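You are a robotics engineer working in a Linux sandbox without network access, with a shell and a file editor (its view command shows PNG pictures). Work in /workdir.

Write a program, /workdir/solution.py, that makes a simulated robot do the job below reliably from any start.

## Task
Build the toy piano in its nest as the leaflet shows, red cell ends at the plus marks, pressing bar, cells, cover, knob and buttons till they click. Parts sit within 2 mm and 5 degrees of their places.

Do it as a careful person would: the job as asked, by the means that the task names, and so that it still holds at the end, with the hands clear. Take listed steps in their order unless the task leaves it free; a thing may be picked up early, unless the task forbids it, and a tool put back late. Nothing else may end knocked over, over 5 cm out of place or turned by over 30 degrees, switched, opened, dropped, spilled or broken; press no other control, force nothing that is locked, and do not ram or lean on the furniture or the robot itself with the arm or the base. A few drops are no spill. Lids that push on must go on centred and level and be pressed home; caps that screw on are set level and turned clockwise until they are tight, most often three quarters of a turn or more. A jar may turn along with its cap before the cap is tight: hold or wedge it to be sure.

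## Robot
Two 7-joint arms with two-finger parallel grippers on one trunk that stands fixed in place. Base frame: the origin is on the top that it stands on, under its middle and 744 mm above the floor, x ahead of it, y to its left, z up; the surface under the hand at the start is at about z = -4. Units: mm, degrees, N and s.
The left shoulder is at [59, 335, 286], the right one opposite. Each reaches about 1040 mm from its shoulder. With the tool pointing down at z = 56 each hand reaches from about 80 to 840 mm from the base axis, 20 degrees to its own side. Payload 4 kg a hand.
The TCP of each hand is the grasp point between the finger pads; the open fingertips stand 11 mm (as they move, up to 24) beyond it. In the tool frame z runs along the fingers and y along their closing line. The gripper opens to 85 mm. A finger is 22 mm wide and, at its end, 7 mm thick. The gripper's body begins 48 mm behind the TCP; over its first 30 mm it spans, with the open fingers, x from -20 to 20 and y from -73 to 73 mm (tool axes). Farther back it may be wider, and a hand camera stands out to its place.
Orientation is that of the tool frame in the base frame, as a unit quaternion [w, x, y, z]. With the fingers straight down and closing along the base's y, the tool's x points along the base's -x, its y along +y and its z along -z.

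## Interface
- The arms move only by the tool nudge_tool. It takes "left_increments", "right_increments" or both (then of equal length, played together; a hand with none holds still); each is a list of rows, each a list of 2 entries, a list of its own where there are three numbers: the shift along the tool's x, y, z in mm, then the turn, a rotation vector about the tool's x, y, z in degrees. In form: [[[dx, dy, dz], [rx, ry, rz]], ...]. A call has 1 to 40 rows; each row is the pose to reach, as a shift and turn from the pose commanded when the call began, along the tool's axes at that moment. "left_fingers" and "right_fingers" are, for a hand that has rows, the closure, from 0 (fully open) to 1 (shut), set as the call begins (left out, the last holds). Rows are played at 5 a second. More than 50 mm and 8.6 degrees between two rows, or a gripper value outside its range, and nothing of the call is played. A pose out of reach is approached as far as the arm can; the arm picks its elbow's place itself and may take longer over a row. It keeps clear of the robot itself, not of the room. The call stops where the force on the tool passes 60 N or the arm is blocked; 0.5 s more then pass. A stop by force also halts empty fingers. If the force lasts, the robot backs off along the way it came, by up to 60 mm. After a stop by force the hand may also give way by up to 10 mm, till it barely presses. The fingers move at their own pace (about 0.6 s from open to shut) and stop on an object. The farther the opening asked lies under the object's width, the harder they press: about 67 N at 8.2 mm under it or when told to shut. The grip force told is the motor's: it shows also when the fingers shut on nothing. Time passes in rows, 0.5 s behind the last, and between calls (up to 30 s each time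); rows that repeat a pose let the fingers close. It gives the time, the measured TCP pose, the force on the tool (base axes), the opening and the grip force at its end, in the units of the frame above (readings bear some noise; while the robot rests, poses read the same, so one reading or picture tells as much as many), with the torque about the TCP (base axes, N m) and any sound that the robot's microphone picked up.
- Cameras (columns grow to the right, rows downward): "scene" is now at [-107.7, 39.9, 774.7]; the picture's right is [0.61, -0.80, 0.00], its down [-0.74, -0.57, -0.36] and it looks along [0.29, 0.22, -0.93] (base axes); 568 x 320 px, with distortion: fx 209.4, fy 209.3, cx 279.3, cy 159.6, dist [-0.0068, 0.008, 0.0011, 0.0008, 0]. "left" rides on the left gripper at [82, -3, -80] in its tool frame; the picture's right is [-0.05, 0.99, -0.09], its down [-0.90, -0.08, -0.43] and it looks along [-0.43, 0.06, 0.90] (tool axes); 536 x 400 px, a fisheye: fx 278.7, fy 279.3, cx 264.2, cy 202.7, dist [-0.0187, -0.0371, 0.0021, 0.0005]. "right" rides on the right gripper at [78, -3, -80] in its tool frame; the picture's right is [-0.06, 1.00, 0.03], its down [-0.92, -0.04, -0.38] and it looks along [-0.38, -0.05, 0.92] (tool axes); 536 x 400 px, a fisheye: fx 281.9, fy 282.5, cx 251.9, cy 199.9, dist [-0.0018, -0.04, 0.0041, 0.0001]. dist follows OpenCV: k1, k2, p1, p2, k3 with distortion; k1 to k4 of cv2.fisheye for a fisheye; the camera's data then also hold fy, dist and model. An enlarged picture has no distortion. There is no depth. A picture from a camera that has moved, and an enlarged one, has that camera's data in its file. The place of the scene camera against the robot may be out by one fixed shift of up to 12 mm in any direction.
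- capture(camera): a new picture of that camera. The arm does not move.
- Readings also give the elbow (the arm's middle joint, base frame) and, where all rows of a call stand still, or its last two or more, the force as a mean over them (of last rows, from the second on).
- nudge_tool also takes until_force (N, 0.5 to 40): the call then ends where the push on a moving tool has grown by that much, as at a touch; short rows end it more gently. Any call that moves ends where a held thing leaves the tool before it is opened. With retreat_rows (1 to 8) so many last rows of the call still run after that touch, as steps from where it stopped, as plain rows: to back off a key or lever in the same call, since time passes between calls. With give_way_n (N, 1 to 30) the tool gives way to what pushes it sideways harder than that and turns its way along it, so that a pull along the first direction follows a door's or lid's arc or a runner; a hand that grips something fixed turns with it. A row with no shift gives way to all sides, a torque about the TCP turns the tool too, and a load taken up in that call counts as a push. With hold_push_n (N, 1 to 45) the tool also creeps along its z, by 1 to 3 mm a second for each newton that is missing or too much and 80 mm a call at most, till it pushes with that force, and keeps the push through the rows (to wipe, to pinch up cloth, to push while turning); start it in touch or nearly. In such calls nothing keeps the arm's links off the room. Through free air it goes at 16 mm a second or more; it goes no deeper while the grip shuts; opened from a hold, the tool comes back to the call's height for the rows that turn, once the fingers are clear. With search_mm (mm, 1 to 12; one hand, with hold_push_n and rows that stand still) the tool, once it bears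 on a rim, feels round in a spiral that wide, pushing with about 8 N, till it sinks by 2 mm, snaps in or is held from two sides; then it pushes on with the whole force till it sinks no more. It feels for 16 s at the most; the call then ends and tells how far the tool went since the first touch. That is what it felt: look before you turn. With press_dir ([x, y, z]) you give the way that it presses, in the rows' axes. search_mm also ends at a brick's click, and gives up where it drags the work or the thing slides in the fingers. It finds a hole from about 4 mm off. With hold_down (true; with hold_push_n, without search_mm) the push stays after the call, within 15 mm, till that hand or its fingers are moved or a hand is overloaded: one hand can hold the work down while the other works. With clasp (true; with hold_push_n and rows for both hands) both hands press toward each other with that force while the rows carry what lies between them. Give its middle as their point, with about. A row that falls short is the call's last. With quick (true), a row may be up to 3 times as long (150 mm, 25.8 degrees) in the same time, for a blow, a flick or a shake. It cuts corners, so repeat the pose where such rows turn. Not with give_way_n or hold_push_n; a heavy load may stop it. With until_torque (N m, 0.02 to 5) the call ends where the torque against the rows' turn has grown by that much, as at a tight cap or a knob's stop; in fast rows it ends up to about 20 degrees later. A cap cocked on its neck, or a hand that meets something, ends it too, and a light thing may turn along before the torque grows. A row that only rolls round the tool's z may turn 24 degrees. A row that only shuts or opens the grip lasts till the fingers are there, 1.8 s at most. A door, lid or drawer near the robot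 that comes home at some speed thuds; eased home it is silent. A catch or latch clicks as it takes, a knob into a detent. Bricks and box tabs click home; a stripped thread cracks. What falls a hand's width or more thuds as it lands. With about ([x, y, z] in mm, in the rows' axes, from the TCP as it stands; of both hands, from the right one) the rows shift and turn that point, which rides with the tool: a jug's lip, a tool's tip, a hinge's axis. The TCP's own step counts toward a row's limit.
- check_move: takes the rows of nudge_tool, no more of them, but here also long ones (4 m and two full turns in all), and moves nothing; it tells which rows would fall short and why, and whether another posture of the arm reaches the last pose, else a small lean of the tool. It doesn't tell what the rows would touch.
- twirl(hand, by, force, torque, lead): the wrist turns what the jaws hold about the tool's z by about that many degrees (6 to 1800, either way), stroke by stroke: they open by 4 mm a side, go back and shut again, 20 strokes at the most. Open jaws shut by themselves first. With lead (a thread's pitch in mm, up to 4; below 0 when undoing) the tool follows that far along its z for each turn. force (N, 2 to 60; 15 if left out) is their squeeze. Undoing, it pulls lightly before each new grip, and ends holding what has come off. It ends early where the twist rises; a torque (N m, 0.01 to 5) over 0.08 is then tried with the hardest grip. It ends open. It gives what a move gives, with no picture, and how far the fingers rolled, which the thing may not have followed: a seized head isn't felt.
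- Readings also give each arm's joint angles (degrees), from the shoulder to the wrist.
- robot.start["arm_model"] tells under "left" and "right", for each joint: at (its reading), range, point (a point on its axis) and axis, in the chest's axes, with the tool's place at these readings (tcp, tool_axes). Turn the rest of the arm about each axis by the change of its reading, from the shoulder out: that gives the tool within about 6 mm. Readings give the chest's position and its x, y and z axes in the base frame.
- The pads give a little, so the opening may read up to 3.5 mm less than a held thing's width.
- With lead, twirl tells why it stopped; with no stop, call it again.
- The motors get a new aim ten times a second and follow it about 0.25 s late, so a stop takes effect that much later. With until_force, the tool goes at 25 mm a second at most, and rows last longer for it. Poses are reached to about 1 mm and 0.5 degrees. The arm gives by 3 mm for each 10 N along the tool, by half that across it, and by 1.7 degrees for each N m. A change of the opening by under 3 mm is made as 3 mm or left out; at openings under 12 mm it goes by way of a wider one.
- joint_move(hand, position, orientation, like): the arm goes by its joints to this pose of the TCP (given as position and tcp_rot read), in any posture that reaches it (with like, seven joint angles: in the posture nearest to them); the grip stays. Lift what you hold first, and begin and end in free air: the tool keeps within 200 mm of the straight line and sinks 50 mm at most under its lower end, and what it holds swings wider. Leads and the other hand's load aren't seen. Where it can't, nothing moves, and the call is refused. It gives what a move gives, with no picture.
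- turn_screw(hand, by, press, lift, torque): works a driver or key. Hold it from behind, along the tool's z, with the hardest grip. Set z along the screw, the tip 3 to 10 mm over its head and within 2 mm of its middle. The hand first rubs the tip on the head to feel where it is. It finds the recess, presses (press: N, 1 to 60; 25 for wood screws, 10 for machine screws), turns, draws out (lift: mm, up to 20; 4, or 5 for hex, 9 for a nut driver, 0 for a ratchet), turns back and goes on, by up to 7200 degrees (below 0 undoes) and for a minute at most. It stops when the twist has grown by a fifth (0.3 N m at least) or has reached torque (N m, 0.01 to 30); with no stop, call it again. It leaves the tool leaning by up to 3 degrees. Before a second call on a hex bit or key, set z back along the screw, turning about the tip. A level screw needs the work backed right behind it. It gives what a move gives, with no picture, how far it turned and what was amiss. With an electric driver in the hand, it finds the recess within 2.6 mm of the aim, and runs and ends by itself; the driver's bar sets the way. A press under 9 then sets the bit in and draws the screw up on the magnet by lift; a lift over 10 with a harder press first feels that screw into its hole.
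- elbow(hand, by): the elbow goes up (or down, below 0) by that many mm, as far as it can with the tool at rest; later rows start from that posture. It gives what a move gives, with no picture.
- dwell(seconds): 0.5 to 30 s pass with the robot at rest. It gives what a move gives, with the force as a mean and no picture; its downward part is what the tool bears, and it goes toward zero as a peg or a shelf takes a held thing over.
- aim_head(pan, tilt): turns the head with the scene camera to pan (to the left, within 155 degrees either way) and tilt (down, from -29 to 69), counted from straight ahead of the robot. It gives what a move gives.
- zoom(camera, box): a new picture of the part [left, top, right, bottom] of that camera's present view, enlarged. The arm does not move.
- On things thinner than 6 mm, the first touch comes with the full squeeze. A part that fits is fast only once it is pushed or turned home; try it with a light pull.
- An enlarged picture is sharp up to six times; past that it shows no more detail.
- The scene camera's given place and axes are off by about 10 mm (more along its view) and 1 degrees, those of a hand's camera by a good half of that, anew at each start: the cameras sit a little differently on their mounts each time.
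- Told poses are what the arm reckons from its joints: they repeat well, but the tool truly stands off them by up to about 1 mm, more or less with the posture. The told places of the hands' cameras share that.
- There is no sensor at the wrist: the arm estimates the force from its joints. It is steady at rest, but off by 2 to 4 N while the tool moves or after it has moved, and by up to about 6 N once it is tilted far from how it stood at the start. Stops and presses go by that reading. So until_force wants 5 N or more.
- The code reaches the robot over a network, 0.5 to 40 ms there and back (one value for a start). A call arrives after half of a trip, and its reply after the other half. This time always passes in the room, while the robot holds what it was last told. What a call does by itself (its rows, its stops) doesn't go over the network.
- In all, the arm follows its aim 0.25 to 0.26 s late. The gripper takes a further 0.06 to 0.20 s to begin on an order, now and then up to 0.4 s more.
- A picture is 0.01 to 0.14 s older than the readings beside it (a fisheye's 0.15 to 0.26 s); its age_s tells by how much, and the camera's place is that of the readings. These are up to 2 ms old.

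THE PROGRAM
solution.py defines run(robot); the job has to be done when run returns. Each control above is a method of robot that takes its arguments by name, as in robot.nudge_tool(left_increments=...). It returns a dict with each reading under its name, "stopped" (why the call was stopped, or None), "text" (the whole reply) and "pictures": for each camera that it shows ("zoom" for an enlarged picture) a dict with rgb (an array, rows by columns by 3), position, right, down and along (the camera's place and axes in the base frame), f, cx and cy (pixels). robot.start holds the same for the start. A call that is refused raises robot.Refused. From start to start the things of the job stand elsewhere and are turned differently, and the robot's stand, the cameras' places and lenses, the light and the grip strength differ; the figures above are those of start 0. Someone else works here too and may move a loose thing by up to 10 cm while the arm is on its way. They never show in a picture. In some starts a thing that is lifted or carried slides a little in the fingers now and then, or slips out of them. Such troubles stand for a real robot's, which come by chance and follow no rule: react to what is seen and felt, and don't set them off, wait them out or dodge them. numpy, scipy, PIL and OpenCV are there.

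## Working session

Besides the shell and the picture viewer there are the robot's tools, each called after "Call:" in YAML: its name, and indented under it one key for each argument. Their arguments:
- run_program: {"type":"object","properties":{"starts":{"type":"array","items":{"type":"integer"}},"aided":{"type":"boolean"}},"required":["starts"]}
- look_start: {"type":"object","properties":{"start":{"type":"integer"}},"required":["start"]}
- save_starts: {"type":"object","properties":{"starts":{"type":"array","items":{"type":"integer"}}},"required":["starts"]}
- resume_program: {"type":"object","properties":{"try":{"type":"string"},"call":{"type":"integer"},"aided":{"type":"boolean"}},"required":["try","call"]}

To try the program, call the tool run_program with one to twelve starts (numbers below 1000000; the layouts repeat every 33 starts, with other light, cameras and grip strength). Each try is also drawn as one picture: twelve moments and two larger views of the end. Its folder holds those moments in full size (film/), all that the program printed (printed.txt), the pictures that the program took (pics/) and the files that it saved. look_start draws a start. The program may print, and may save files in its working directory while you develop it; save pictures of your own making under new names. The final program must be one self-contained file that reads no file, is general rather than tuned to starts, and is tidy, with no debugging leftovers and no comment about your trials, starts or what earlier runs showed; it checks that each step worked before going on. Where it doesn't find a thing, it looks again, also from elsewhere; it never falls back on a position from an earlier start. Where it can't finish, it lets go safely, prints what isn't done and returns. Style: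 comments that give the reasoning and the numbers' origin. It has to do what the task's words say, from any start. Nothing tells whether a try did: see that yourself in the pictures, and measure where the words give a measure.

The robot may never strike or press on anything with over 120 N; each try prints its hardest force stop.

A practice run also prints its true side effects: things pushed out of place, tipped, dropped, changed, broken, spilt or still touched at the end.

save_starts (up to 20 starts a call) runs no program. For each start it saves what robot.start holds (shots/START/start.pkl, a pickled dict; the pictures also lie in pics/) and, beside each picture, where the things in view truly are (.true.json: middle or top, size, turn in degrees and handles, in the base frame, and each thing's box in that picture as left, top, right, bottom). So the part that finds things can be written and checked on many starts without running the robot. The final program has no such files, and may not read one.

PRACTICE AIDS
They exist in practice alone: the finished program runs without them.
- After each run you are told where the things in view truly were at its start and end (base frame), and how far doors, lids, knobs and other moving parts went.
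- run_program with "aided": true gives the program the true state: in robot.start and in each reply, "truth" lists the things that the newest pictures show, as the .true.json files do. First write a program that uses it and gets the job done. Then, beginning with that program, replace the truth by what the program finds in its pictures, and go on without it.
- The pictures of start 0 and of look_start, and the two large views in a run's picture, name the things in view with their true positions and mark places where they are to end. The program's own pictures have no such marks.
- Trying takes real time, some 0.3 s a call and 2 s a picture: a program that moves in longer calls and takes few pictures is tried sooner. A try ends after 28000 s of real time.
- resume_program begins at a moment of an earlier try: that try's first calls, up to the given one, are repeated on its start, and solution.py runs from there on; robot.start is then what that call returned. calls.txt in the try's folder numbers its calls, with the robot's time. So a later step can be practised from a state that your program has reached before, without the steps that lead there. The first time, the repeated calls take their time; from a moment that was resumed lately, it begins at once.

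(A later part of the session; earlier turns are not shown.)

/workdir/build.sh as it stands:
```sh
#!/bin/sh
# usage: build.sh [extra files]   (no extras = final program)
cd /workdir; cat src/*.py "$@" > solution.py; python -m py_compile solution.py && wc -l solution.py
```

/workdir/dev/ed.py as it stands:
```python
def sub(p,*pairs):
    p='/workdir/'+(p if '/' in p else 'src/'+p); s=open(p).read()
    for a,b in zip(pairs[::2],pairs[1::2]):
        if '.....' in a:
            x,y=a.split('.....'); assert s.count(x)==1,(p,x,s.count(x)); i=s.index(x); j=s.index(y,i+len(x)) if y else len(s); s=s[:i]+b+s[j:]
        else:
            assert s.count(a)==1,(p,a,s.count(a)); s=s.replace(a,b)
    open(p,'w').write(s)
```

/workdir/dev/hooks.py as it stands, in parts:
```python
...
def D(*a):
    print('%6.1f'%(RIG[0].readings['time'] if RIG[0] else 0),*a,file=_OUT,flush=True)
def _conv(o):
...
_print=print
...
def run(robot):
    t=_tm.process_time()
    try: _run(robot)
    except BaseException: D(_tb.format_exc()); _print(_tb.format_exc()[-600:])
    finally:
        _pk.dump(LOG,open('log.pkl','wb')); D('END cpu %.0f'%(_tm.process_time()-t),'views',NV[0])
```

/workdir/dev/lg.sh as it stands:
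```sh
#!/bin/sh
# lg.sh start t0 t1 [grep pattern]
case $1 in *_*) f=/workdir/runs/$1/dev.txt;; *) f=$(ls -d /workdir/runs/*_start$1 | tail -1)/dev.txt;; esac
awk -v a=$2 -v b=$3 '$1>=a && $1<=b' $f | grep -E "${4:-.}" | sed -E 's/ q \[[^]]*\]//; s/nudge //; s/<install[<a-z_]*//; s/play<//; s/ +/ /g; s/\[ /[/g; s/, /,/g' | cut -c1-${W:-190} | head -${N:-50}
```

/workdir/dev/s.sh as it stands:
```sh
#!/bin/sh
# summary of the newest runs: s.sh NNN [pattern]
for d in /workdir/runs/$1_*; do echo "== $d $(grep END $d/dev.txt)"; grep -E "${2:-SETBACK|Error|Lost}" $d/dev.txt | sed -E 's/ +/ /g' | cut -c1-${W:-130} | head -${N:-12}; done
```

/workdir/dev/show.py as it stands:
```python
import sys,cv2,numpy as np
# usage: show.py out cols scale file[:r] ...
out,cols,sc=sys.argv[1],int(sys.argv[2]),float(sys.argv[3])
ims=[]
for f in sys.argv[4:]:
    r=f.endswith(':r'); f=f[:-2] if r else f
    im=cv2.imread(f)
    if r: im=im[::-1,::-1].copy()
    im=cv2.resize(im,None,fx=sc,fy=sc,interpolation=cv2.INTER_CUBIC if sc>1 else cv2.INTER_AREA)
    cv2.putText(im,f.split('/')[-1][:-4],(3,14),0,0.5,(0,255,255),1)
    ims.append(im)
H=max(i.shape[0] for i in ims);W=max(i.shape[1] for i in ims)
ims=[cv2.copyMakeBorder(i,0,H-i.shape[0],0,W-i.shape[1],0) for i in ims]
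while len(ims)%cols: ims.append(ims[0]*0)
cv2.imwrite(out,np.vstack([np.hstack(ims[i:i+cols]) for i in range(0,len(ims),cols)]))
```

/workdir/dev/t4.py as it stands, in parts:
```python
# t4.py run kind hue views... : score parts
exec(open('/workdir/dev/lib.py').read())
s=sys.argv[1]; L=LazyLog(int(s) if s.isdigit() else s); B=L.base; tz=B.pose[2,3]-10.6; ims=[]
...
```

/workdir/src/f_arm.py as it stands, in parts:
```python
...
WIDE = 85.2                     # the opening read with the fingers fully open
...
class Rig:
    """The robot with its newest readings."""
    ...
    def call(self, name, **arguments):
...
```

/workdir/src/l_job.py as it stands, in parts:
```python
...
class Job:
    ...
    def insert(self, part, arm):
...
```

Call:
run_program:
  starts: [4,2,5,7,19,22]
  aided: true

```text
start 4: the program ran to its end; ended at 611 s after 247 calls; force stops 0; side effects: none; picture: runs/012_start4/film.png
truly, at the start (base frame, mm): contact board middle [486.0, 157.0, 13.0], turned 76.0 degrees; dome strip middle [533.0, 146.0, 14.0], turned -100.0 degrees; red piano key middle [662.0, 421.0, 6.0], turned -80.0 degrees; orange piano key middle [529.0, 673.0, 6.0], turned 103.0 degrees; yellow piano key middle [475.0, 387.0, 10.0], turned 67.0 degrees; green piano key middle [493.0, 430.0, 10.0], turned -123.0 degrees; teal piano key middle [224.0, 319.0, 6.0], turned -23.0 degrees; blue piano key middle [429.0, 578.0, 10.0], turned 56.0 degrees; purple piano key middle [375.0, 385.0, 10.0], turned -120.0 degrees; pink piano key middle [434.0, 508.0, 10.0], turned -105.0 degrees; large speaker middle [290.0, -22.0, 5.0], turned 96.0 degrees; key bar middle [578.0, 114.0, 16.0], turned 72.0 degrees; dry cell middle [451.0, -138.0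, 12.0], turned 40.0 degrees; dry cell middle [347.0, -140.0, 6.0], turned 7.0 degrees; dry cell middle [338.0, -273.0, 12.0], turned -51.0 degrees; piano cover middle [148.0, -119.0, 23.0], turned -90.0 degrees
truly, at the end (base frame, mm): contact board middle [292.0, 190.0, 13.0], turned -100.0 degrees; dome strip middle [425.0, 156.0, 23.0], turned -99.0 degrees; red piano key middle [662.0, 421.0, 6.0], turned -80.0 degrees; orange piano key middle [529.0, 673.0, 6.0], turned 103.0 degrees; yellow piano key middle [475.0, 387.0, 10.0], turned 67.0 degrees; green piano key middle [493.0, 430.0, 10.0], turned -123.0 degrees; teal piano key middle [224.0, 319.0, 6.0], turned -23.0 degrees; blue piano key middle [429.0, 578.0, 10.0], turned 56.0 degrees; purple piano key middle [375.0, 385.0, 10.0], turned -120.0 degrees; pink piano key middle [434.0, 508.0, 10.0], turned -105.0 degrees; large speaker middle [290.0, -22.0, 5.0], turned 96.0 degrees; key bar middle [578.0, 114.0, 16.0], turned 72.0 degrees; dry cell middle [451.0, -138.0, 12.0], turned 40.0 degrees; dry cell middle [347.0, -140.0, 6.0], turned 7.0 degrees; dry cell middle [338.0, -273.0, 12.0], turned -51.0 degrees; piano cover middle [148.0, -119.0, 23.0], turned -90.0 degrees
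contact board: it does not sit in the fingers as it was taken
contact board: it is not where it was seen
dome strip: it slipped out of the fingers
dome strip: it is not where it was seen
Traceback (most recent call last):
  File "solution.py", line 1983, in run
    try: _run(robot)
         ~~~~^^^^^^^
  File "solution.py", line 1918, in run
    job.install(part)
    ~~~~~~~~~~~^^^^^^
  File "solution.py", line 1883, in install
    part.body = self.table.next_sighting(part)
                ~~~~~~~~~~~~~~~~~~~~~~~~^^^^^^
  File "solution.py", line 1686, in next_sighting
    raise Lost(f"the {part.name} is nowhere to be seen")
<run_path>.Lost: the dome strip is nowhere to be seen

start 2: the program did not end by itself; ended at 509 s after 200 calls; force stops 0; side effects: none; picture: runs/012_start2/film.png
truly, at the start (base frame, mm): contact board middle [419.0, -106.0, 10.0], turned -86.0 degrees; dome strip middle [473.0, -110.0, 11.0], turned -94.0 degrees; red piano key middle [222.0, 404.0, 3.0], turned 110.0 degrees; orange piano key middle [333.0, 257.0, 6.0], turned 100.0 degrees; yellow piano key middle [268.0, 195.0, 6.0], turned 106.0 degrees; green piano key middle [431.0, 260.0, 6.0], turned 8.0 degrees; teal piano key middle [344.0, 131.0, 6.0], turned -109.0 degrees; blue piano key middle [587.0, 209.0, 3.0], turned 154.0 degrees; purple piano key middle [396.0, 380.0, 6.0], turned -79.0 degrees; pink piano key middle [182.0, 128.0, 3.0], turned 23.0 degrees; large speaker middle [445.0, -556.0, 2.0], turned 63.0 degrees; key bar middle [512.0, -128.0, 13.0], turned 79.0 degrees; dry cell middle [358.0, -311.0, 12.0], turned 87.0 degrees; dry cell middle [353.0, -397.0, 12.0], turned 87.0 degrees; dry cell middle [275.0, -543.0, 3.0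], turned -38.0 degrees; piano cover middle [182.0, -415.0, 19.0], turned -97.0 degrees
truly, at the end (base frame, mm): contact board middle [275.0, -85.0, 19.0], turned -94.0 degrees; dome strip middle [473.0, -110.0, 11.0], turned -94.0 degrees; red piano key middle [222.0, 404.0, 3.0], turned 110.0 degrees; orange piano key middle [333.0, 257.0, 6.0], turned 100.0 degrees; yellow piano key middle [268.0, 195.0, 6.0], turned 106.0 degrees; green piano key middle [431.0, 260.0, 6.0], turned 8.0 degrees; teal piano key middle [344.0, 131.0, 6.0], turned -109.0 degrees; blue piano key middle [587.0, 209.0, 3.0], turned 154.0 degrees; purple piano key middle [396.0, 380.0, 6.0], turned -79.0 degrees; pink piano key middle [182.0, 128.0, 3.0], turned 23.0 degrees; large speaker middle [445.0, -556.0, 2.0], turned 63.0 degrees; key bar middle [512.0, -128.0, 13.0], turned 79.0 degrees; dry cell middle [358.0, -311.0, 12.0], turned 87.0 degrees; dry cell middle [353.0, -397.0, 12.0], turned 87.0 degrees; dry cell middle [275.0, -543.0, 3.0], turned -38.0 degrees; piano cover middle [182.0, -415.0, 19.0], turned -97.0 degrees
contact board: it slipped out of the fingers
contact board: it is not where it was seen

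start 5: the program did not end by itself; ended at 595 s after 239 calls; force stops 0; side effects: none; picture: runs/012_start5/film.png
truly, at the start (base frame, mm): contact board middle [510.0, 309.0, 13.0], turned 74.0 degrees; dome strip middle [560.0, 297.0, 14.0], turned -105.0 degrees; red piano key middle [569.0, 519.0, 10.0], turned -132.0 degrees; orange piano key middle [188.0, 508.0, 6.0], turned 152.0 degrees; yellow piano key middle [721.0, 536.0, 6.0], turned -155.0 degrees; green piano key middle [552.0, 795.0, 6.0], turned 70.0 degrees; teal piano key middle [408.0, 576.0, 10.0], turned 179.0 degrees; blue piano key middle [568.0, 627.0, 10.0], turned 64.0 degrees; purple piano key middle [467.0, 726.0, 10.0], turned 146.0 degrees; pink piano key middle [622.0, 682.0, 10.0], turned -122.0 degrees; large speaker middle [259.0, -29.0, 5.0], turned 126.0 degrees; key bar middle [611.0, 300.0, 16.0], turned 75.0 degrees; dry cell middle [429.0, 122.0, 11.0], turned -88.0 degrees; dry cell middle [308.0, 103.0, 6.0], turned 77.0 degrees; dry cell middle [363.0, -35.0, 11.0], turned 93.0 degrees; piano cover middle [173.0, 90.0, 21.0], turned -102.0 degrees
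truly, at the end (base frame, mm): contact board middle [337.0, 359.0, 12.0], turned 76.0 degrees; dome strip middle [372.0, 367.0, 27.0], turned 105.0 degrees; red piano key middle [569.0, 519.0, 10.0], turned -132.0 degrees; orange piano key middle [188.0, 508.0, 6.0], turned 152.0 degrees; yellow piano key middle [721.0, 536.0, 6.0], turned -155.0 degrees; green piano key middle [552.0, 795.0, 6.0], turned 70.0 degrees; teal piano key middle [408.0, 576.0, 10.0], turned 179.0 degrees; blue piano key middle [568.0, 627.0, 10.0], turned 64.0 degrees; purple piano key middle [467.0, 726.0, 10.0], turned 146.0 degrees; pink piano key middle [622.0, 682.0, 10.0], turned -122.0 degrees; large speaker middle [259.0, -29.0, 5.0], turned 126.0 degrees; key bar middle [611.0, 300.0, 16.0], turned 75.0 degrees; dry cell middle [429.0, 122.0, 11.0], turned -88.0 degrees; dry cell middle [308.0, 103.0, 6.0], turned 77.0 degrees; dry cell middle [363.0, -35.0, 11.0], turned 93.0 degrees; piano cover middle [173.0, 90.0, 21.0], turned -102.0 degrees
dome strip: it slipped out of the fingers
dome strip: it is not where it was seen
dome strip: it is not where it was seen
dome strip: it is not where it was seen

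start 7: the program ran to its end; ended at 957 s after 563 calls; force stops 1, the hardest at 60 N; side effects: none; picture: runs/012_start7/film.png
truly, at the start (base frame, mm): contact board middle [489.0, 164.0, 5.0], turned 74.0 degrees; dome strip middle [532.0, 154.0, 6.0], turned -103.0 degrees; red piano key middle [560.0, 387.0, 2.0], turned -74.0 degrees; orange piano key middle [580.0, 491.0, 2.0], turned 74.0 degrees; yellow piano key middle [397.0, 471.0, 2.0], turned -105.0 degrees; green piano key middle [581.0, 438.0, 2.0], turned 80.0 degrees; teal piano key middle [428.0, 683.0, -2.0], turned -135.0 degrees; blue piano key middle [614.0, 681.0, -2.0], turned 80.0 degrees; purple piano key middle [719.0, 387.0, -2.0], turned -69.0 degrees; pink piano key middle [412.0, 549.0, 2.0], turned -114.0 degrees; large speaker middle [289.0, -256.0, -3.0], turned 168.0 degrees; key bar middle [571.0, 153.0, 8.0], turned 71.0 degrees; dry cell middle [401.0, -51.0, 7.0], turned -100.0 degrees; dry cell middle [387.0, -133.0, 7.0], turned -100.0 degrees; dry cell middle [372.0, -215.0, 7.0], turned -100.0 degrees; piano cover middle [171.0, -116.0, 13.0], turned -105.0 degrees
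truly, at the end (base frame, mm): contact board middle [299.0, 208.0, 4.0], turned 77.0 degrees; dome strip middle [299.0, 208.0, 9.0], turned -103.0 degrees; red piano key middle [345.0, 292.0, 20.0], turned -103.0 degrees; orange piano key middle [339.0, 267.0, 20.0], turned -104.0 degrees; yellow piano key middle [334.0, 241.0, 20.0], turned -103.0 degrees; green piano key middle [328.0, 215.0, 20.0], turned -103.0 degrees; teal piano key middle [321.0, 190.0, 20.0], turned -103.0 degrees; blue piano key middle [315.0, 164.0, 20.0], turned -104.0 degrees; purple piano key middle [309.0, 138.0, 20.0], turned -103.0 degrees; pink piano key middle [303.0, 112.0, 20.0], turned -103.0 degrees; large speaker middle [422.0, 272.0, 7.0], turned 155.0 degrees; key bar middle [365.0, 193.0, 30.0], turned -103.0 degrees; dry cell middle [387.0, 118.0, 12.0], turned -103.0 degrees; dry cell middle [399.0, 167.0, 12.0], turned -103.0 degrees; dry cell middle [410.0, 217.0, 12.0], turned -103.0 degrees; piano cover middle [383.0, 188.0, 38.0], turned -103.0 degrees

start 19: the program ran to its end; ended at 970 s after 569 calls; force stops 0; side effects: none; picture: runs/012_start19/film.png
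truly, at the start (base frame, mm): contact board middle [461.0, 250.0, 12.0], turned 94.0 degrees; dome strip middle [508.0, 246.0, 13.0], turned -93.0 degrees; red piano key middle [334.0, 659.0, 8.0], turned -89.0 degrees; orange piano key middle [410.0, 741.0, 4.0], turned -114.0 degrees; yellow piano key middle [431.0, 528.0, 8.0], turned 29.0 degrees; green piano key middle [416.0, 446.0, 8.0], turned 75.0 degrees; teal piano key middle [636.0, 621.0, 4.0], turned -116.0 degrees; blue piano key middle [473.0, 616.0, 8.0], turned 22.0 degrees; purple piano key middle [331.0, 584.0, 8.0], turned -109.0 degrees; pink piano key middle [301.0, 520.0, 8.0], turned -112.0 degrees; large speaker middle [413.0, -164.0, 10.0], turned -173.0 degrees; key bar middle [556.0, 254.0, 15.0], turned 85.0 degrees; dry cell middle [324.0, -38.0, 5.0], turned -126.0 degrees; dry cell middle [407.0, -53.0, 10.0], turned -167.0 degrees; dry cell middle [332.0, -208.0, 5.0], turned -40.0 degrees; piano cover middle [206.0, -19.0, 20.0], turned -81.0 degrees
truly, at the end (base frame, mm): contact board middle [280.0, 275.0, 11.0], turned 85.0 degrees; dome strip middle [280.0, 274.0, 16.0], turned -95.0 degrees; red piano key middle [315.0, 365.0, 27.0], turned -95.0 degrees; orange piano key middle [312.0, 338.0, 27.0], turned -96.0 degrees; yellow piano key middle [310.0, 312.0, 27.0], turned -95.0 degrees; green piano key middle [307.0, 285.0, 27.0], turned -95.0 degrees; teal piano key middle [305.0, 259.0, 27.0], turned -95.0 degrees; blue piano key middle [302.0, 232.0, 27.0], turned -96.0 degrees; purple piano key middle [299.0, 205.0, 27.0], turned -95.0 degrees; pink piano key middle [297.0, 179.0, 27.0], turned -95.0 degrees; key bar middle [348.0, 268.0, 37.0], turned -95.0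 degrees; dry cell middle [390.0, 299.0, 24.0], turned -96.0 degrees; piano cover middle [367.0, 266.0, 45.0], turned -95.0 degrees; volume knob middle [366.0, 177.0, 52.0], turned -138.0 degrees; red tune button middle [339.0, 307.0, 54.0], turned 161.0 degrees; yellow tune button middle [336.0, 269.0, 54.0], turned -71.0 degrees
red key: it has been moved

start 22: the program ran to its end; ended at 724 s after 381 calls; force stops 0; side effects: none; picture: runs/012_start22/film.png
truly, at the start (base frame, mm): contact board middle [445.0, -68.0, 6.0], turned 88.0 degrees; dome strip middle [497.0, -67.0, 8.0], turned -91.0 degrees; red piano key middle [596.0, 240.0, -1.0], turned 64.0 degrees; orange piano key middle [473.0, 254.0, 3.0], turned 177.0 degrees; yellow piano key middle [340.0, 163.0, 3.0], turned -77.0 degrees; green piano key middle [295.0, 261.0, 3.0], turned 84.0 degrees; teal piano key middle [307.0, 323.0, 3.0], turned 91.0 degrees; blue piano key middle [422.0, 363.0, 3.0], turned -44.0 degrees; purple piano key middle [106.0, 142.0, -1.0], turned 27.0 degrees; pink piano key middle [398.0, 450.0, -1.0], turned 123.0 degrees; large speaker middle [643.0, -499.0, -2.0], turned 45.0 degrees; key bar middle [549.0, -68.0, 9.0], turned 80.0 degrees; dry cell middle [401.0, -288.0, 5.0], turned -176.0 degrees; dry cell middle [362.0, -367.0, 5.0], turned -164.0 degrees; dry cell middle [304.0, -430.0, -1.0], turned -16.0 degrees; piano cover middle [177.0, -373.0, 15.0], turned -93.0 degrees
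truly, at the end (base frame, mm): contact board middle [255.0, -62.0, 5.0], turned -91.0 degrees; dome strip middle [255.0, -62.0, 11.0], turned 89.0 degrees; red piano key middle [285.0, 36.0, 22.0], turned -91.0 degrees; orange piano key middle [285.0, 8.0, 22.0], turned -91.0 degrees; yellow piano key middle [283.0, -20.0, 22.0], turned -91.0 degrees; green piano key middle [283.0, -48.0, 22.0], turned -91.0 degrees; teal piano key middle [283.0, -76.0, 22.0], turned -91.0 degrees; blue piano key middle [282.0, -105.0, 22.0], turned -91.0 degrees; purple piano key middle [281.0, -132.0, 22.0], turned -91.0 degrees; pink piano key middle [281.0, -161.0, 22.0], turned -91.0 degrees; large speaker middle [643.0, -499.0, -2.0], turned 45.0 degrees; key bar middle [549.0, -68.0, 9.0], turned 80.0 degrees; dry cell middle [401.0, -288.0, 5.0], turned -176.0 degrees; dry cell middle [362.0, -367.0, 5.0], turned -164.0 degrees; dry cell middle [304.0, -430.0, -1.0], turned -16.0 degrees; piano cover middle [177.0, -373.0, 15.0], turned -93.0 degrees
green key: it has been moved
key bar: it is not where it was seen
key bar: it is not where it was seen
key bar: it is not where it was seen
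key bar: the fingers closed to 4.8 mm on a part 14.0 mm wide
key bar: it is not where it was seen
key bar: it is not where it was seen
Traceback (most recent call last):
  File "solution.py", line 1983, in run
    try: _run(robot)
         ~~~~^^^^^^^
  File "solution.py", line 1918, in run
    job.install(part)
    ~~~~~~~~~~~^^^^^^
  File "solution.py", line 1909, in install
    raise Lost(part.name)
<run_path>.Lost: key bar
```

```bash
cd /workdir; dev/s.sh 012
```

```text
== /workdir/runs/012_start19  969.3 END cpu 100 views 197
 205.3 SETBACK red key it has been moved
== /workdir/runs/012_start2 
 149.9 SETBACK contact board it slipped out of the fingers
 166.4 SETBACK contact board it is not where it was seen
== /workdir/runs/012_start22  722.9 END cpu 121 views 145
 330.5 SETBACK green key it has been moved
 611.7 SETBACK key bar it is not where it was seen
 615.6 SETBACK key bar it is not where it was seen
 624.6 SETBACK key bar it is not where it was seen
 650.2 SETBACK key bar the fingers closed to 4.8 mm on a part 14.0 mm wide
 656.0 SETBACK key bar it is not where it was seen
 722.9 SETBACK key bar it is not where it was seen
 raise Lost(part.name)
<run_path>.Lost: key bar
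== /workdir/runs/012_start4  608.8 END cpu 145 views 93
 158.1 SETBACK contact board it does not sit in the fingers as it was taken
 168.6 SETBACK contact board it is not where it was seen
 223.2 SETBACK dome strip it slipped out of the fingers
 239.6 SETBACK dome strip it is not where it was seen
 raise Lost(f"the {part.name} is nowhere to be seen")
<run_path>.Lost: the dome strip is nowhere to be seen
== /workdir/runs/012_start5 
 251.2 SETBACK dome strip it slipped out of the fingers
 256.6 SETBACK dome strip it is not where it was seen
 376.0 SETBACK dome strip it is not where it was seen
 574.1 SETBACK dome strip it is not where it was seen
== /workdir/runs/012_start7  956.7 END cpu 124 views 196
```

```bash
cd /workdir && dmesg 2>/dev/null | tail -3; cat runs/012_start2/printed.txt | tail -3; W=330 dev/lg.sh 2 143 150.5 | tail -6 | head -4; W=330 dev/lg.sh 4 215 223.5 | tail -4;  W=330 dev/lg.sh 5 244 251.5 | tail -4; echo; dev/lg.sh 4 148 158.2 "grip<take|fit|fly"; N=70 W=90 dev/s.sh 012 "DEPTH" | awk '/start22/{exit} {print}' | cut -d' ' -f4- | tr '\n' ';'
```

```text
contact board: it slipped out of the fingers
contact board: it is not where it was seen
 144.5 c56 r move<feel<take 5 {'until_force': 8} p [418.9,-93.7,39.4] F [-1.5,0.8,2.2] o 29.6 0.1 
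 146.1 c57 r move<feel<take 5 {'until_force': 8} p [418.6,-93.4,32.2] F [0.5,-0.4,0.1] o 29.6 0.0 
 147.6 c58 r grip<take 3 p [418.6,-93.4,32.3] F [0.4,-0.5,0.2] o 21.6 18.2 
 149.9 c59 r fly<travel<insert 13 p [234.4,-78.6,83.4] F [0.4,1.0,0.3] o 18.0 0.1 STOP stopped in row 10 (right hand): the held thing left the tool; the commanded pose is now the measured one {'stopped in row 10 (right hand)': 'the held thing left the tool; the commanded pose is now the measured one'}
 219.6 c103 l move<feel<take 5 {'until_force': 8} p [532.8,146.2,29.9] F [-1.3,-0.2,0.8] o 24.5 0.0 
 221.1 c104 l grip<take 3 p [532.8,146.1,30.3] F [-2.0,0.5,1.3] o 16.3 29.5 
 223.2 c105 l fly<travel<insert 14 p [374.9,160.7,88.6] F [0.9,-0.3,1.3] o 11.9 0.0 STOP stopped in row 8 (left hand): the held thing left the tool; the commanded pose is now the measured one {'stopped in row 8 (left hand)': 'the held thing left the tool; the commanded pose is now the measured one'}
 223.2 SETBACK dome strip it slipped out of the fingers
 244.8 c107 l grip<take 3 p [559.4,296.7,30.2] F [0.0,-0.6,1.6] o 15.3 16.3 
 248.5 c108 l fly<travel<insert 16 p [445.3,353.6,88.6] F [0.4,-0.9,0.0] o 15.3 16.1 
 251.2 c109 l fly<travel<insert 16 p [353.9,363.6,88.6] F [1.0,0.0,-0.2] o 11.6 0.0 STOP stopped in row 11 (left hand): the held thing left the tool; the commanded pose is now the measured one {'stopped in row 11 (left hand)': 'the held thing left the tool; the commanded pose is now the measured one'}
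 251.2 SETBACK dome strip it slipped out of the fingers

 149.8 c57 l grip<take 3 p [497.7,199.0,37.3] F [2.1,-3.3,6.2] o 19.0 0.0 
 153.5 c58 l fly<travel<insert 16 p [384.1,154.0,87.1] F [-2.0,0.3,1.4] o 19.0 0.1 
 157.0 c59 l fly<travel<insert 15 p [285.0,147.8,88.7] F [0.2,-0.5,0.4] o 19.0 0.0 
 158.1 fit#42 best_fit<best_fit<measure [20,21,22] sc 0.30 n 546 d [-0.17 0.92 0.8 ] [0.14 2.82 -0.23] s 1.024
969.3 END cpu 100 views 197;contact board [ 1.39 -0.03 -6.62] 6.8 0;dome strip [ 0.43 0.25 -2.47] 2.5 0;red key [-0.17 0.13 -0.7 ] 0.7 0;orange key [0.19 0.37 0.06] -0.1 0;yellow key [0.21 0.12 0.2 ] -0.2 0;green key [ 0.01 -0.08 0.54] -0.5 0;teal key [ 0.15 0.02 -0.17] 0.2 0;blue key [ 0.32 0.19 -0.22] 0.2 0;purple key [-0.2 0.53 -0.3 ] 0.3 0;pink key [-0.2 0.46 -0.74] 0.7 0;key bar [-0.19 -0.13 -1.22] 1.2 0;key bar 20 -0.1 1;speaker [ 0.83 0.11 -3.61] 3.6 0;cell 1 [ 0.03 -0.39 -3.07] 3.0 0;cell 1 20 2.7 0;cell 1 45 2.3 0;cell 2 [-0.5 -0.39 -3.21] 3.2 0;cell 2 20 -0.9 1;cell 3 [-0.59 -0.28 -3.6 ] 3.6 0;cell 3 20 -0.8 1;cover [-0.25 -0.59 -1.28] 1.3 0;cover 20 1.0 0;cover 45 -7.5 1;purple knob [-0.04 0.08 -0.51] 0.5 0;purple knob 20 -0.6 1;red button [-0.55 -0.14 -0.63] 0.6 0;red button 20 -0.5 0;red button 45 -2.8 0;yellow button [-0.83 -0.17 -0.54] 0.5 0;yellow button 20 -0.2 0;yellow button 45 -3.2 0;green button [-0.85 -0.07 -0.24] 0.2 0;green button 20 -1.0 0;green button 45 -3.3 0;;
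```

View /workdir/runs/012_start19/film.png

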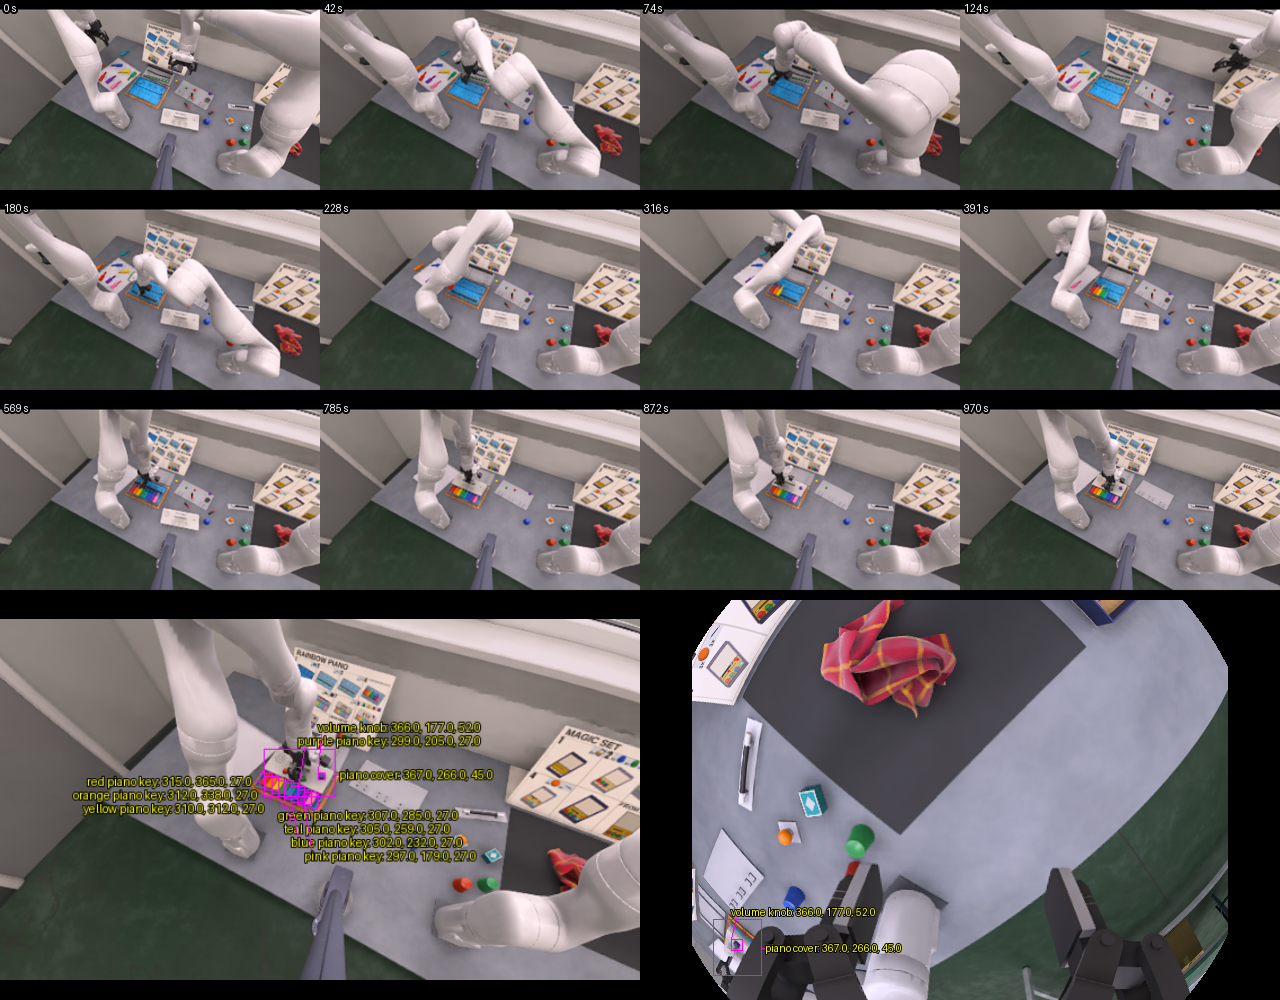

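```bash
cd /workdir && for s in 2 4 5; do grep -E "view [0-9]+ \w+ (inspect|look_about|survey<next)" runs/012_start$s/dev.txt | awk '{printf "%s:%s:%s ",$1,$3,substr($5,1,4)}' | cut -c1-260; echo; done; z(){ ls runs/012_start$1/pics/*zoom.png | sed -n "$(($2+1))p"; }; python dev/show.py v/a.png 3 0.85 $(z 2 20):r $(z 2 21):r $(z 4 36):r $(z 4 37):r $(z 5 31):r $(z 5 32):r
```

```text
136.9:20:insp 166.4:22:insp 166.4:23:look 170.2:24:surv 173.7:25:surv 177.7:26:surv 182.4:27:surv 190.3:28:surv 193.9:29:surv 202.4:30:surv 207.6:31:surv 217.3:32:surv 222.8:33:surv 225.9:34:surv 236.6:35:surv 251.1:36:surv 255.4:37:surv 262.4:38:surv 275.6:39

138.1:18:insp 168.6:23:insp 168.6:24:look 172.1:25:insp 209.2:35:insp 239.6:37:insp 239.6:38:look 243.9:39:surv 248.0:40:surv 253.4:41:surv 257.9:42:surv 262.7:43:surv 268.1:44:surv 272.0:45:surv 278.5:46:surv 286.9:47:surv 291.2:48:surv 300.7:49:surv 305.5:50

131.9:21:surv 138.8:22:surv 148.8:23:surv 157.4:24:surv 161.5:25:surv 170.8:26:surv 175.4:27:surv 180.9:28:surv 189.6:29:surv 195.5:30:insp 233.2:40:insp 256.6:42:insp 256.6:43:look 261.0:44:surv 264.5:45:surv 268.3:46:surv 272.9:47:surv 278.4:48:surv 283.1:49
```

View /workdir/v/a.png

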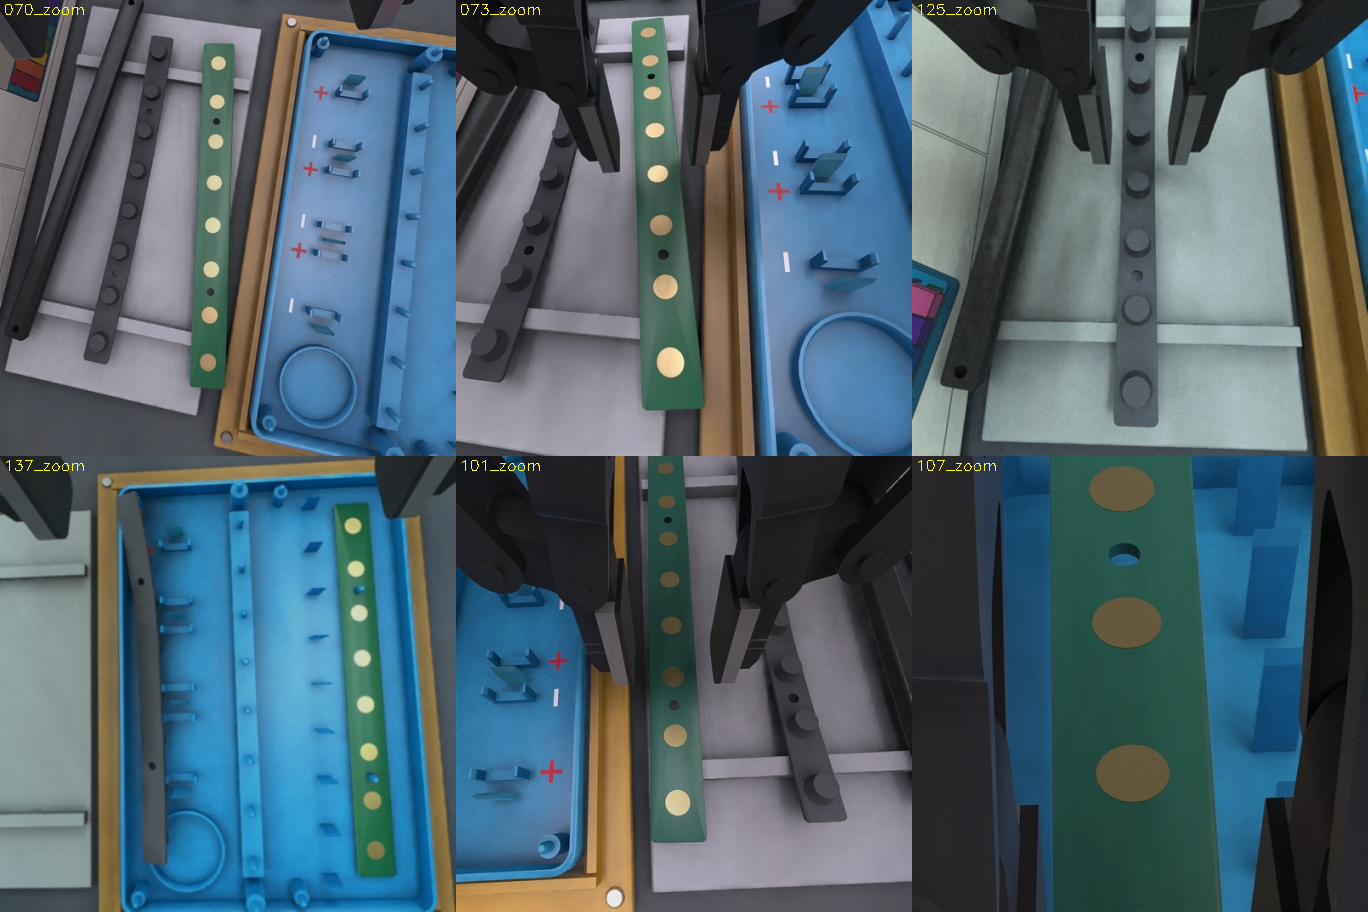

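```bash
cd /workdir && z(){ ls runs/012_start$1/pics/*zoom.png | sed -n "$(($2+1))p"; }; python dev/show.py v/a.png 3 0.85 $(z 2 22):r $(z 5 42):r $(z 4 19):r; ls runs/012_start2/pics | sed -n '50,70p' | tr '\n' ' '; grep -n "149.9" runs/012_start2/calls.txt;  grep -nE " 22[13]\.[12] " runs/012_start4/calls.txt; grep -nE " 244.8" runs/012_start5/calls.txt
```

```text
073_zoom.png 087_zoom.json 087_zoom.png 088_zoom.json 088_zoom.png 090_zoom.json 090_zoom.png 093_zoom.json 093_zoom.png 095_zoom.json 095_zoom.png 097_zoom.json 097_zoom.png 101_zoom.json 101_zoom.png 103_zoom.json 103_zoom.png 107_zoom.json 107_zoom.png 109_zoom.json 109_zoom.png 59:59 149.9 s nudge_tool
104:104 221.1 s nudge_tool
105:105 223.2 s nudge_tool
107:107 244.8 s nudge_tool
```

View /workdir/v/a.png

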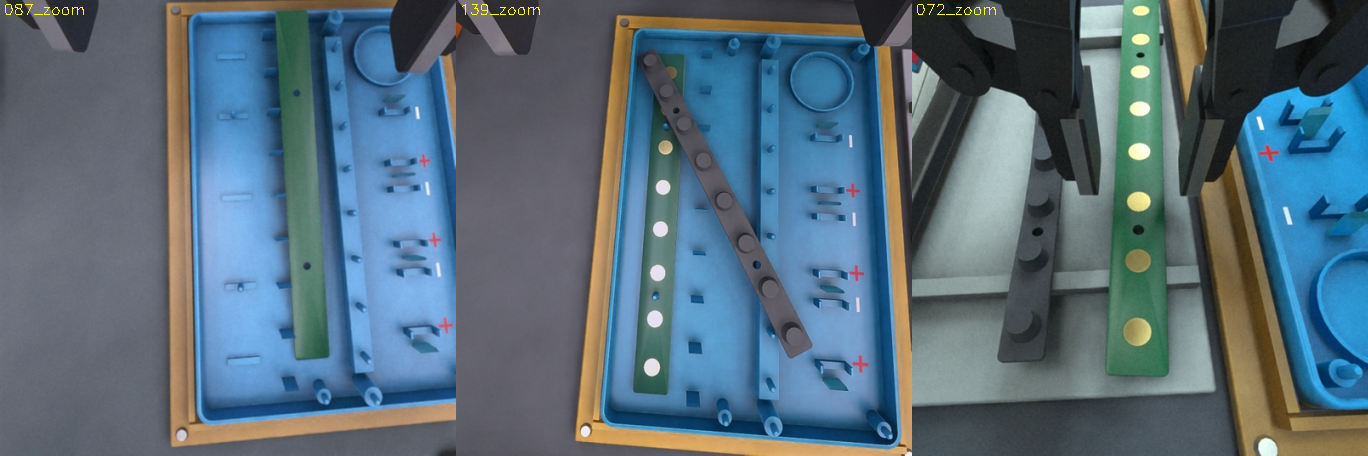

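```bash
cd /workdir && python - <<'E'
import sys; sys.path.insert(0,'/workdir/dev')
from ed import sub
sub('dev/hooks.py','''        if id(o) not in _memo:.....    if isinstance(o,Body)''','''        if o.__dict__.get('_rec',(0,))[0]!=id(o):
            d={k:v for k,v in o.__dict__.items() if k!='_rec'}
            if isinstance(o,View):
                d={k:v for k,v in d.items() if k in('rgb','f','centre','size','pose','blockers','n','who','time')}; d['rgb']=cv2.imencode('.png',o.rgb)[1].tobytes()
            o._rec=(id(o),{'__c':type(o).__name__,**_conv(d)})
        return o._rec[1]
''',"_print(_tb.format_exc()[-600:])","_print(_tb.format_exc().splitlines()[-1])")
E
cat > dev/x2.py <<'E'
DEEP,SQ=3,3
def run(robot):
    rig=Rig(robot)
    def go(rows,**k): return rig.call('nudge_tool',right_increments=[[list(map(float,x)),[0,0,0]] for x in rows],**k)
    R=Rotation.from_quat(np.roll(robot.start['right_tcp_rot'],-1)).as_matrix()
    def see():
        r=rig.call('zoom',camera='right',box=[110,130,390,400]); t=[t for t in r['truth'] if t['name']=='contact board']
        D('X',[(np.array(t['centre'])-rig.readings['right_position'],t['tilt'],t['yaw']) for t in t],rig.readings['right_opening'],rig.readings['right_grip_force'])
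    go([(0,0,DEEP)]*2); go([(0,0,0)]*3,right_fingers=1-(21.2-SQ)/WIDE); see()
    go([R.T@(0,0,z) for z in (17,34,51)]); see()
    for i in range(10): go([R.T@(-20,0,0)]); see()
    for i in range(3):
        for g in (1,-1): go([R.T@(g*30*k,0,0) for k in range(1,7)]); see()
E
./build.sh dev/x2.py dev/hooks.py
```

```text
1999 solution.py
```

Call:
resume_program:
  try: "012_start2"
  call: 57
  aided: true

```text
start 2: the program ran to its end; ended at 171 s after 37 calls; force stops 0; side effects: none; picture: runs/013_start2/film.png
truly, at the start (base frame, mm): contact board middle [419.0, -106.0, 10.0], turned -86.0 degrees; dome strip middle [473.0, -110.0, 11.0], turned -94.0 degrees; red piano key middle [222.0, 404.0, 3.0], turned 110.0 degrees; orange piano key middle [333.0, 257.0, 6.0], turned 100.0 degrees; yellow piano key middle [268.0, 195.0, 6.0], turned 106.0 degrees; green piano key middle [431.0, 260.0, 6.0], turned 8.0 degrees; teal piano key middle [344.0, 131.0, 6.0], turned -109.0 degrees; blue piano key middle [587.0, 209.0, 3.0], turned 154.0 degrees; purple piano key middle [396.0, 380.0, 6.0], turned -79.0 degrees; pink piano key middle [182.0, 128.0, 3.0], turned 23.0 degrees; large speaker middle [445.0, -556.0, 2.0], turned 63.0 degrees; key bar middle [512.0, -128.0, 13.0], turned 79.0 degrees; dry cell middle [358.0, -311.0, 12.0], turned 87.0 degrees; dry cell middle [353.0, -397.0, 12.0], turned 87.0 degrees; dry cell middle [275.0, -543.0, 3.0], turned -38.0 degrees; piano cover middle [182.0, -415.0, 19.0], turned -97.0 degrees
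truly, at the end (base frame, mm): contact board middle [291.0, -105.0, 26.0], turned -82.0 degrees; dome strip middle [473.0, -110.0, 11.0], turned -94.0 degrees; red piano key middle [222.0, 404.0, 3.0], turned 110.0 degrees; orange piano key middle [333.0, 257.0, 6.0], turned 100.0 degrees; yellow piano key middle [268.0, 195.0, 6.0], turned 106.0 degrees; green piano key middle [431.0, 260.0, 6.0], turned 8.0 degrees; teal piano key middle [344.0, 131.0, 6.0], turned -109.0 degrees; blue piano key middle [587.0, 209.0, 3.0], turned 154.0 degrees; purple piano key middle [396.0, 380.0, 6.0], turned -79.0 degrees; pink piano key middle [182.0, 128.0, 3.0], turned 23.0 degrees; large speaker middle [445.0, -556.0, 2.0], turned 63.0 degrees; key bar middle [512.0, -128.0, 13.0], turned 79.0 degrees; dry cell middle [358.0, -311.0, 12.0], turned 87.0 degrees; dry cell middle [353.0, -397.0, 12.0], turned 87.0 degrees; dry cell middle [275.0, -543.0, 3.0], turned -38.0 degrees; piano cover middle [182.0, -415.0, 19.0], turned -97.0 degrees
```

```bash
cd /workdir && ls runs | tail -2; grep -E " X |STOP|Error" runs/$(ls runs | tail -1)/dev.txt | cut -c1-150
```

```text
012_start7
013_start2
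 148.5 X [(array([  0.4, -12.7, -19.3]), 0, -86.0)] 21.6 18.1
 149.7 X [(array([  0.6, -13.1, -20. ]), 0, -86.0)] 21.6 17.8
 150.5 X [(array([  0.3, -12.8, -19. ]), 0, -86.0)] 21.6 18.0
 151.3 X [(array([  0.6, -13.5, -18.7]), 0, -86.0)] 21.6 17.7
 152.1 X [(array([  0.1, -12.8, -18.8]), 0, -86.0)] 21.6 17.9
 152.9 X [(array([  0.4, -13.1, -19.3]), 0, -86.0)] 21.6 18.0
 153.7 X [(array([  0.9, -13.4, -19.4]), 0, -86.0)] 21.6 17.5
 154.6    c16 nudge r run<run 1  p [298.7, -93.3, 79.8] F [-1.8, 0.6, 1.3] o 17.7 0.1 q [68, 27, 30, 127, -26, 31, 76] STOP stopped in row 1 (right ha
 154.6 X [(array([ -7.7, -11.7, -53.8]), 31, -82.0)] 17.7 0.1
 155.4 X [(array([ 12.9, -11.1, -53.9]), 31, -82.0)] 17.7 0.0
 156.2 X [(array([ 31.9, -11.2, -53.8]), 31, -82.0)] 17.7 0.1
 156.9 X [(array([ 52.1, -11.1, -54. ]), 31, -82.0)] 17.7 0.0
 157.7 X [(array([ 73.2, -10.8, -53.5]), 31, -82.0)] 17.7 0.0
 159.7 X [(array([-107.6,  -11.2,  -52.9]), 31, -82.0)] 17.7 0.0
 161.4 X [(array([ 72.9,  -9.9, -53.8]), 31, -82.0)] 17.7 0.1
 164.0 X [(array([-107.2,  -12.9,  -53.7]), 31, -82.0)] 17.7 0.1
 165.9 X [(array([ 72.9, -11.4, -53.7]), 31, -82.0)] 17.7 0.1
 168.5 X [(array([-107.3,  -12.9,  -54.4]), 31, -82.0)] 17.7 0.1
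 171.0 X [(array([ 72.6, -11.3, -54.2]), 31, -82.0)] 17.7 0.0
```

```bash
cd /workdir && dev/lg.sh 012_start4 138 149.9 "PLAN|fit|feel"; echo; grep DEPTH runs/012_start7/dev.txt | tail -22 | sed -E 's/ +/ /g' | cut -d' ' -f4- | tr '\n' ';'; echo; grep -E "TRY (cell 1|red button|cover)" runs/012_start19/dev.txt | cut -c1-30; dev/lg.sh 19 0 999 "press|ease|grip<take" | sed -n '11,$p' | sed -E "s/\{'hold_push_n': ([0-9]+)[^}]*\}/\1/" | cut -c1-130 | sed -n '4,8p;15,28p'; dev/lg.sh 22 600 730 "TRY|fit|view|spot.*bar" | head -24 | cut -c1-140
```

```text
 138.1 fit#34 best_fit<best_fit<inspect [18] sc 0.96 n 440 d [-0.04 -0.02 -1.02] [-0.56 0. -0. ] s 1.024
 138.1 PLAN contact board left (42,0) 0 0 38 None
 144.5 c53 l move<feel<take 7 {'until_force': 8} p [496.7,199.6,53.9] F [0.0,-0.1,2.3] o 30.9 0.2 
 144.5 fit#36 take [18,19] sc 0.97 n 876 d [-0.06 0.07 0.2 ] [0. -0. -0.] s 1.024
 144.5 fit#37 best_fit<best_fit<take [18,19] sc 0.97 n 876 d [0.01 0.02 0.07] [0.9 -0.12 -0.03] s 1.024
 144.5 fit#38 take [19] sc 0.99 n 436 d [-0. 0.05 0.02] [0. -0.01 -0.03] s 1.024
 146.1 c55 l move<feel<take 5 {'until_force': 8} p [496.9,199.5,43.2] F [0.2,0.5,1.9] o 30.9 0.1 
 147.7 c56 l move<feel<take 5 {'until_force': 8} p [496.6,198.9,35.2] F [0.0,0.1,1.8] o 30.9 0.1 

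key bar 20 -1.0 1;speaker [ 0.03 0.25 -4.29] 4.3 0;cell 1 [-0.66 -0.24 -5.19] 5.2 0;cell 1 20 -0.4 1;cell 2 [-0.4 -0.18 -5.27] 5.3 0;cell 2 20 0.6 1;cell 3 [-0.43 0.05 -4.79] 4.8 0;cell 3 20 -0.4 1;cover [-0.02 -0.66 -1.2 ] 1.2 0;cover 20 -0.1 1;purple knob [-0.29 -0.13 -0.5 ] 0.5 0;purple knob 20 0.2 0;purple knob 45 -7.1 1;red button [-0.38 -0.14 -0.4 ] 0.4 0;red button 20 0.2 0;red button 45 -2.9 1;yellow button [-0.23 0.03 -0.42] 0.4 0;yellow button 20 0.1 0;yellow button 45 -3.2 1;green button [-0.94 0.1 -0.42] 0.4 0;green button 20 0.1 0;green button 45 -3.4 1;
 636.3 TRY cell 1 [408.64 -53.
 758.7 TRY cover [207.55 -17.4
 845.3 TRY red button [466.83 
 272.9 c156 l release<insert 4 p [332.4,336.9,74.4] F [-0.1,-0.3,0.1] o 12.9 0.2 
 291.0 c169 l grip<take 3 p [420.9,545.7,31.2] F [1.7,0.2,1.7] o 7.5 22.7 
 305.7 c182 l grip<release<insert 3 p [329.5,310.4,49.7] F [-0.6,0.0,0.0] o 12.9 0.0 
 307.0 c183 l release<insert 4 p [329.2,310.5,73.6] F [-0.9,0.2,0.1] o 12.9 0.1 
 326.1 c196 l grip<take 3 p [396.2,450.5,30.8] F [-1.1,0.1,1.2] o 7.5 22.8 
 406.8 c261 l grip<release<insert 3 p [322.1,230.7,49.5] F [0.7,0.0,0.8] o 12.9 0.1 
 408.1 c262 l release<insert 4 p [322.0,230.3,74.4] F [0.3,0.1,1.6] o 12.9 0.0 
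 424.4 c274 l grip<take 3 p [350.2,576.0,31.3] F [-0.8,-1.0,1.9] o 7.5 23.1 
 438.7 c286 l grip<release<insert 3 p [319.7,203.7,49.9] F [-0.1,-0.1,0.5] o 12.9 0.0 
 440.4 c287 l release<insert 4 p [320.2,203.6,75.7] F [-0.4,-0.1,0.9] o 12.9 0.0 
 461.4 c299 l grip<take 3 p [320.9,512.2,31.6] F [-0.9,-0.3,-0.1] o 7.5 23.0 
 479.7 c311 l grip<release<insert 3 p [317.2,177.5,50.4] F [-0.1,0.9,0.3] o 12.9 0.0 
 481.4 c312 l release<insert 4 p [316.9,177.6,73.2] F [0.0,0.5,0.0] o 12.9 0.0 
 503.0 c324 l grip<take 3 p [554.2,252.4,38.8] F [-0.5,0.1,1.0] o 13.6 19.8 
 524.3 c337 l press<insert 6 20 p [347.3,269.3,59.4] F [-3.6,-1.1,20.3] o 13.3 19.2 {'heard': 'snap'}
 525.7 c338 l move<ease<release 3 p [347.3,269.2,59.4] F [-1.7,-1.2,7.9] o 13.3 19.2 
 527.6 c339 l grip<release<insert 3 p [347.2,269.3,59.4] F [-1.0,-1.1,1.4] o 16.3 0.1 
 531.4 c340 l release<insert 4 p [347.3,269.3,82.6] F [-0.2,0.3,-0.3] o 16.3 0.1 
 616.8 c352 l grip<take 3 p [412.8,-164.3,34.0] F [-1.3,-0.1,3.3] o 37.1 17.6 
 600.6 view 120 left look_over<insert
 600.6 view 121 left look_over<insert
 600.6 fit#239 insert [120,121] sc 0.96 n 607 d [-0.34 0.15 0.26] [0.09 0.05 0.03] s 1.002
 600.6 fit#240 insert [120,121] sc 0.97 n 289 d [0.27 0.11 0.51] [0.31 0.23 -0.06] s 1.002
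 600.6 TRY key bar [424.73 -73.13 10.21] 0.57
 611.7 view 122 left inspect
 611.7 spot 122 key bar None 0.23[428 -65]
 611.7 view 123 left look_about<inspect
 611.7 spot 123 key bar None 0.25[426 -75] 0.37[426 -123] 0.21[429 -28]
 611.7 TRY key bar [429.3 -46.1 10.4] 0.47
 615.6 view 124 left inspect
 615.6 spot 124 key bar None 0.22[428 -37] 0.22[428 -29] 0.22[427 -104]
 615.6 view 125 left look_about<inspect
 615.6 spot 125 key bar None 0.21[427 -79] 0.27[427 -120] 0.22[426 -171]
 615.6 TRY key bar [549.4 -66.14 9.75] 0.45
 624.6 view 126 left inspect
 624.6 spot 126 key bar None 0.23[433 -48] 0.25[551 -62]
 624.6 view 127 left look_about<inspect
 624.6 spot 127 key bar None 0.23[433 -33] 0.22[432 -33] 0.25[432 -93] 0.24[563 -72]
 628.8 view 128 left survey<next_sighting
 628.8 spot 128 key bar None 0.35[429 -93] 0.41[429 -89] 0.23[430 -11] 0.33[429 -90] 0.27[431 1]
 628.8 TRY key bar [428.76 -89.47 9.44] 0.41
 637.6 view 129 left inspect
 637.6 spot 129 key bar None 0.33[427 -80] 0.26[426 -118] 0.41[429 -38] 0.21[429 -39]
```

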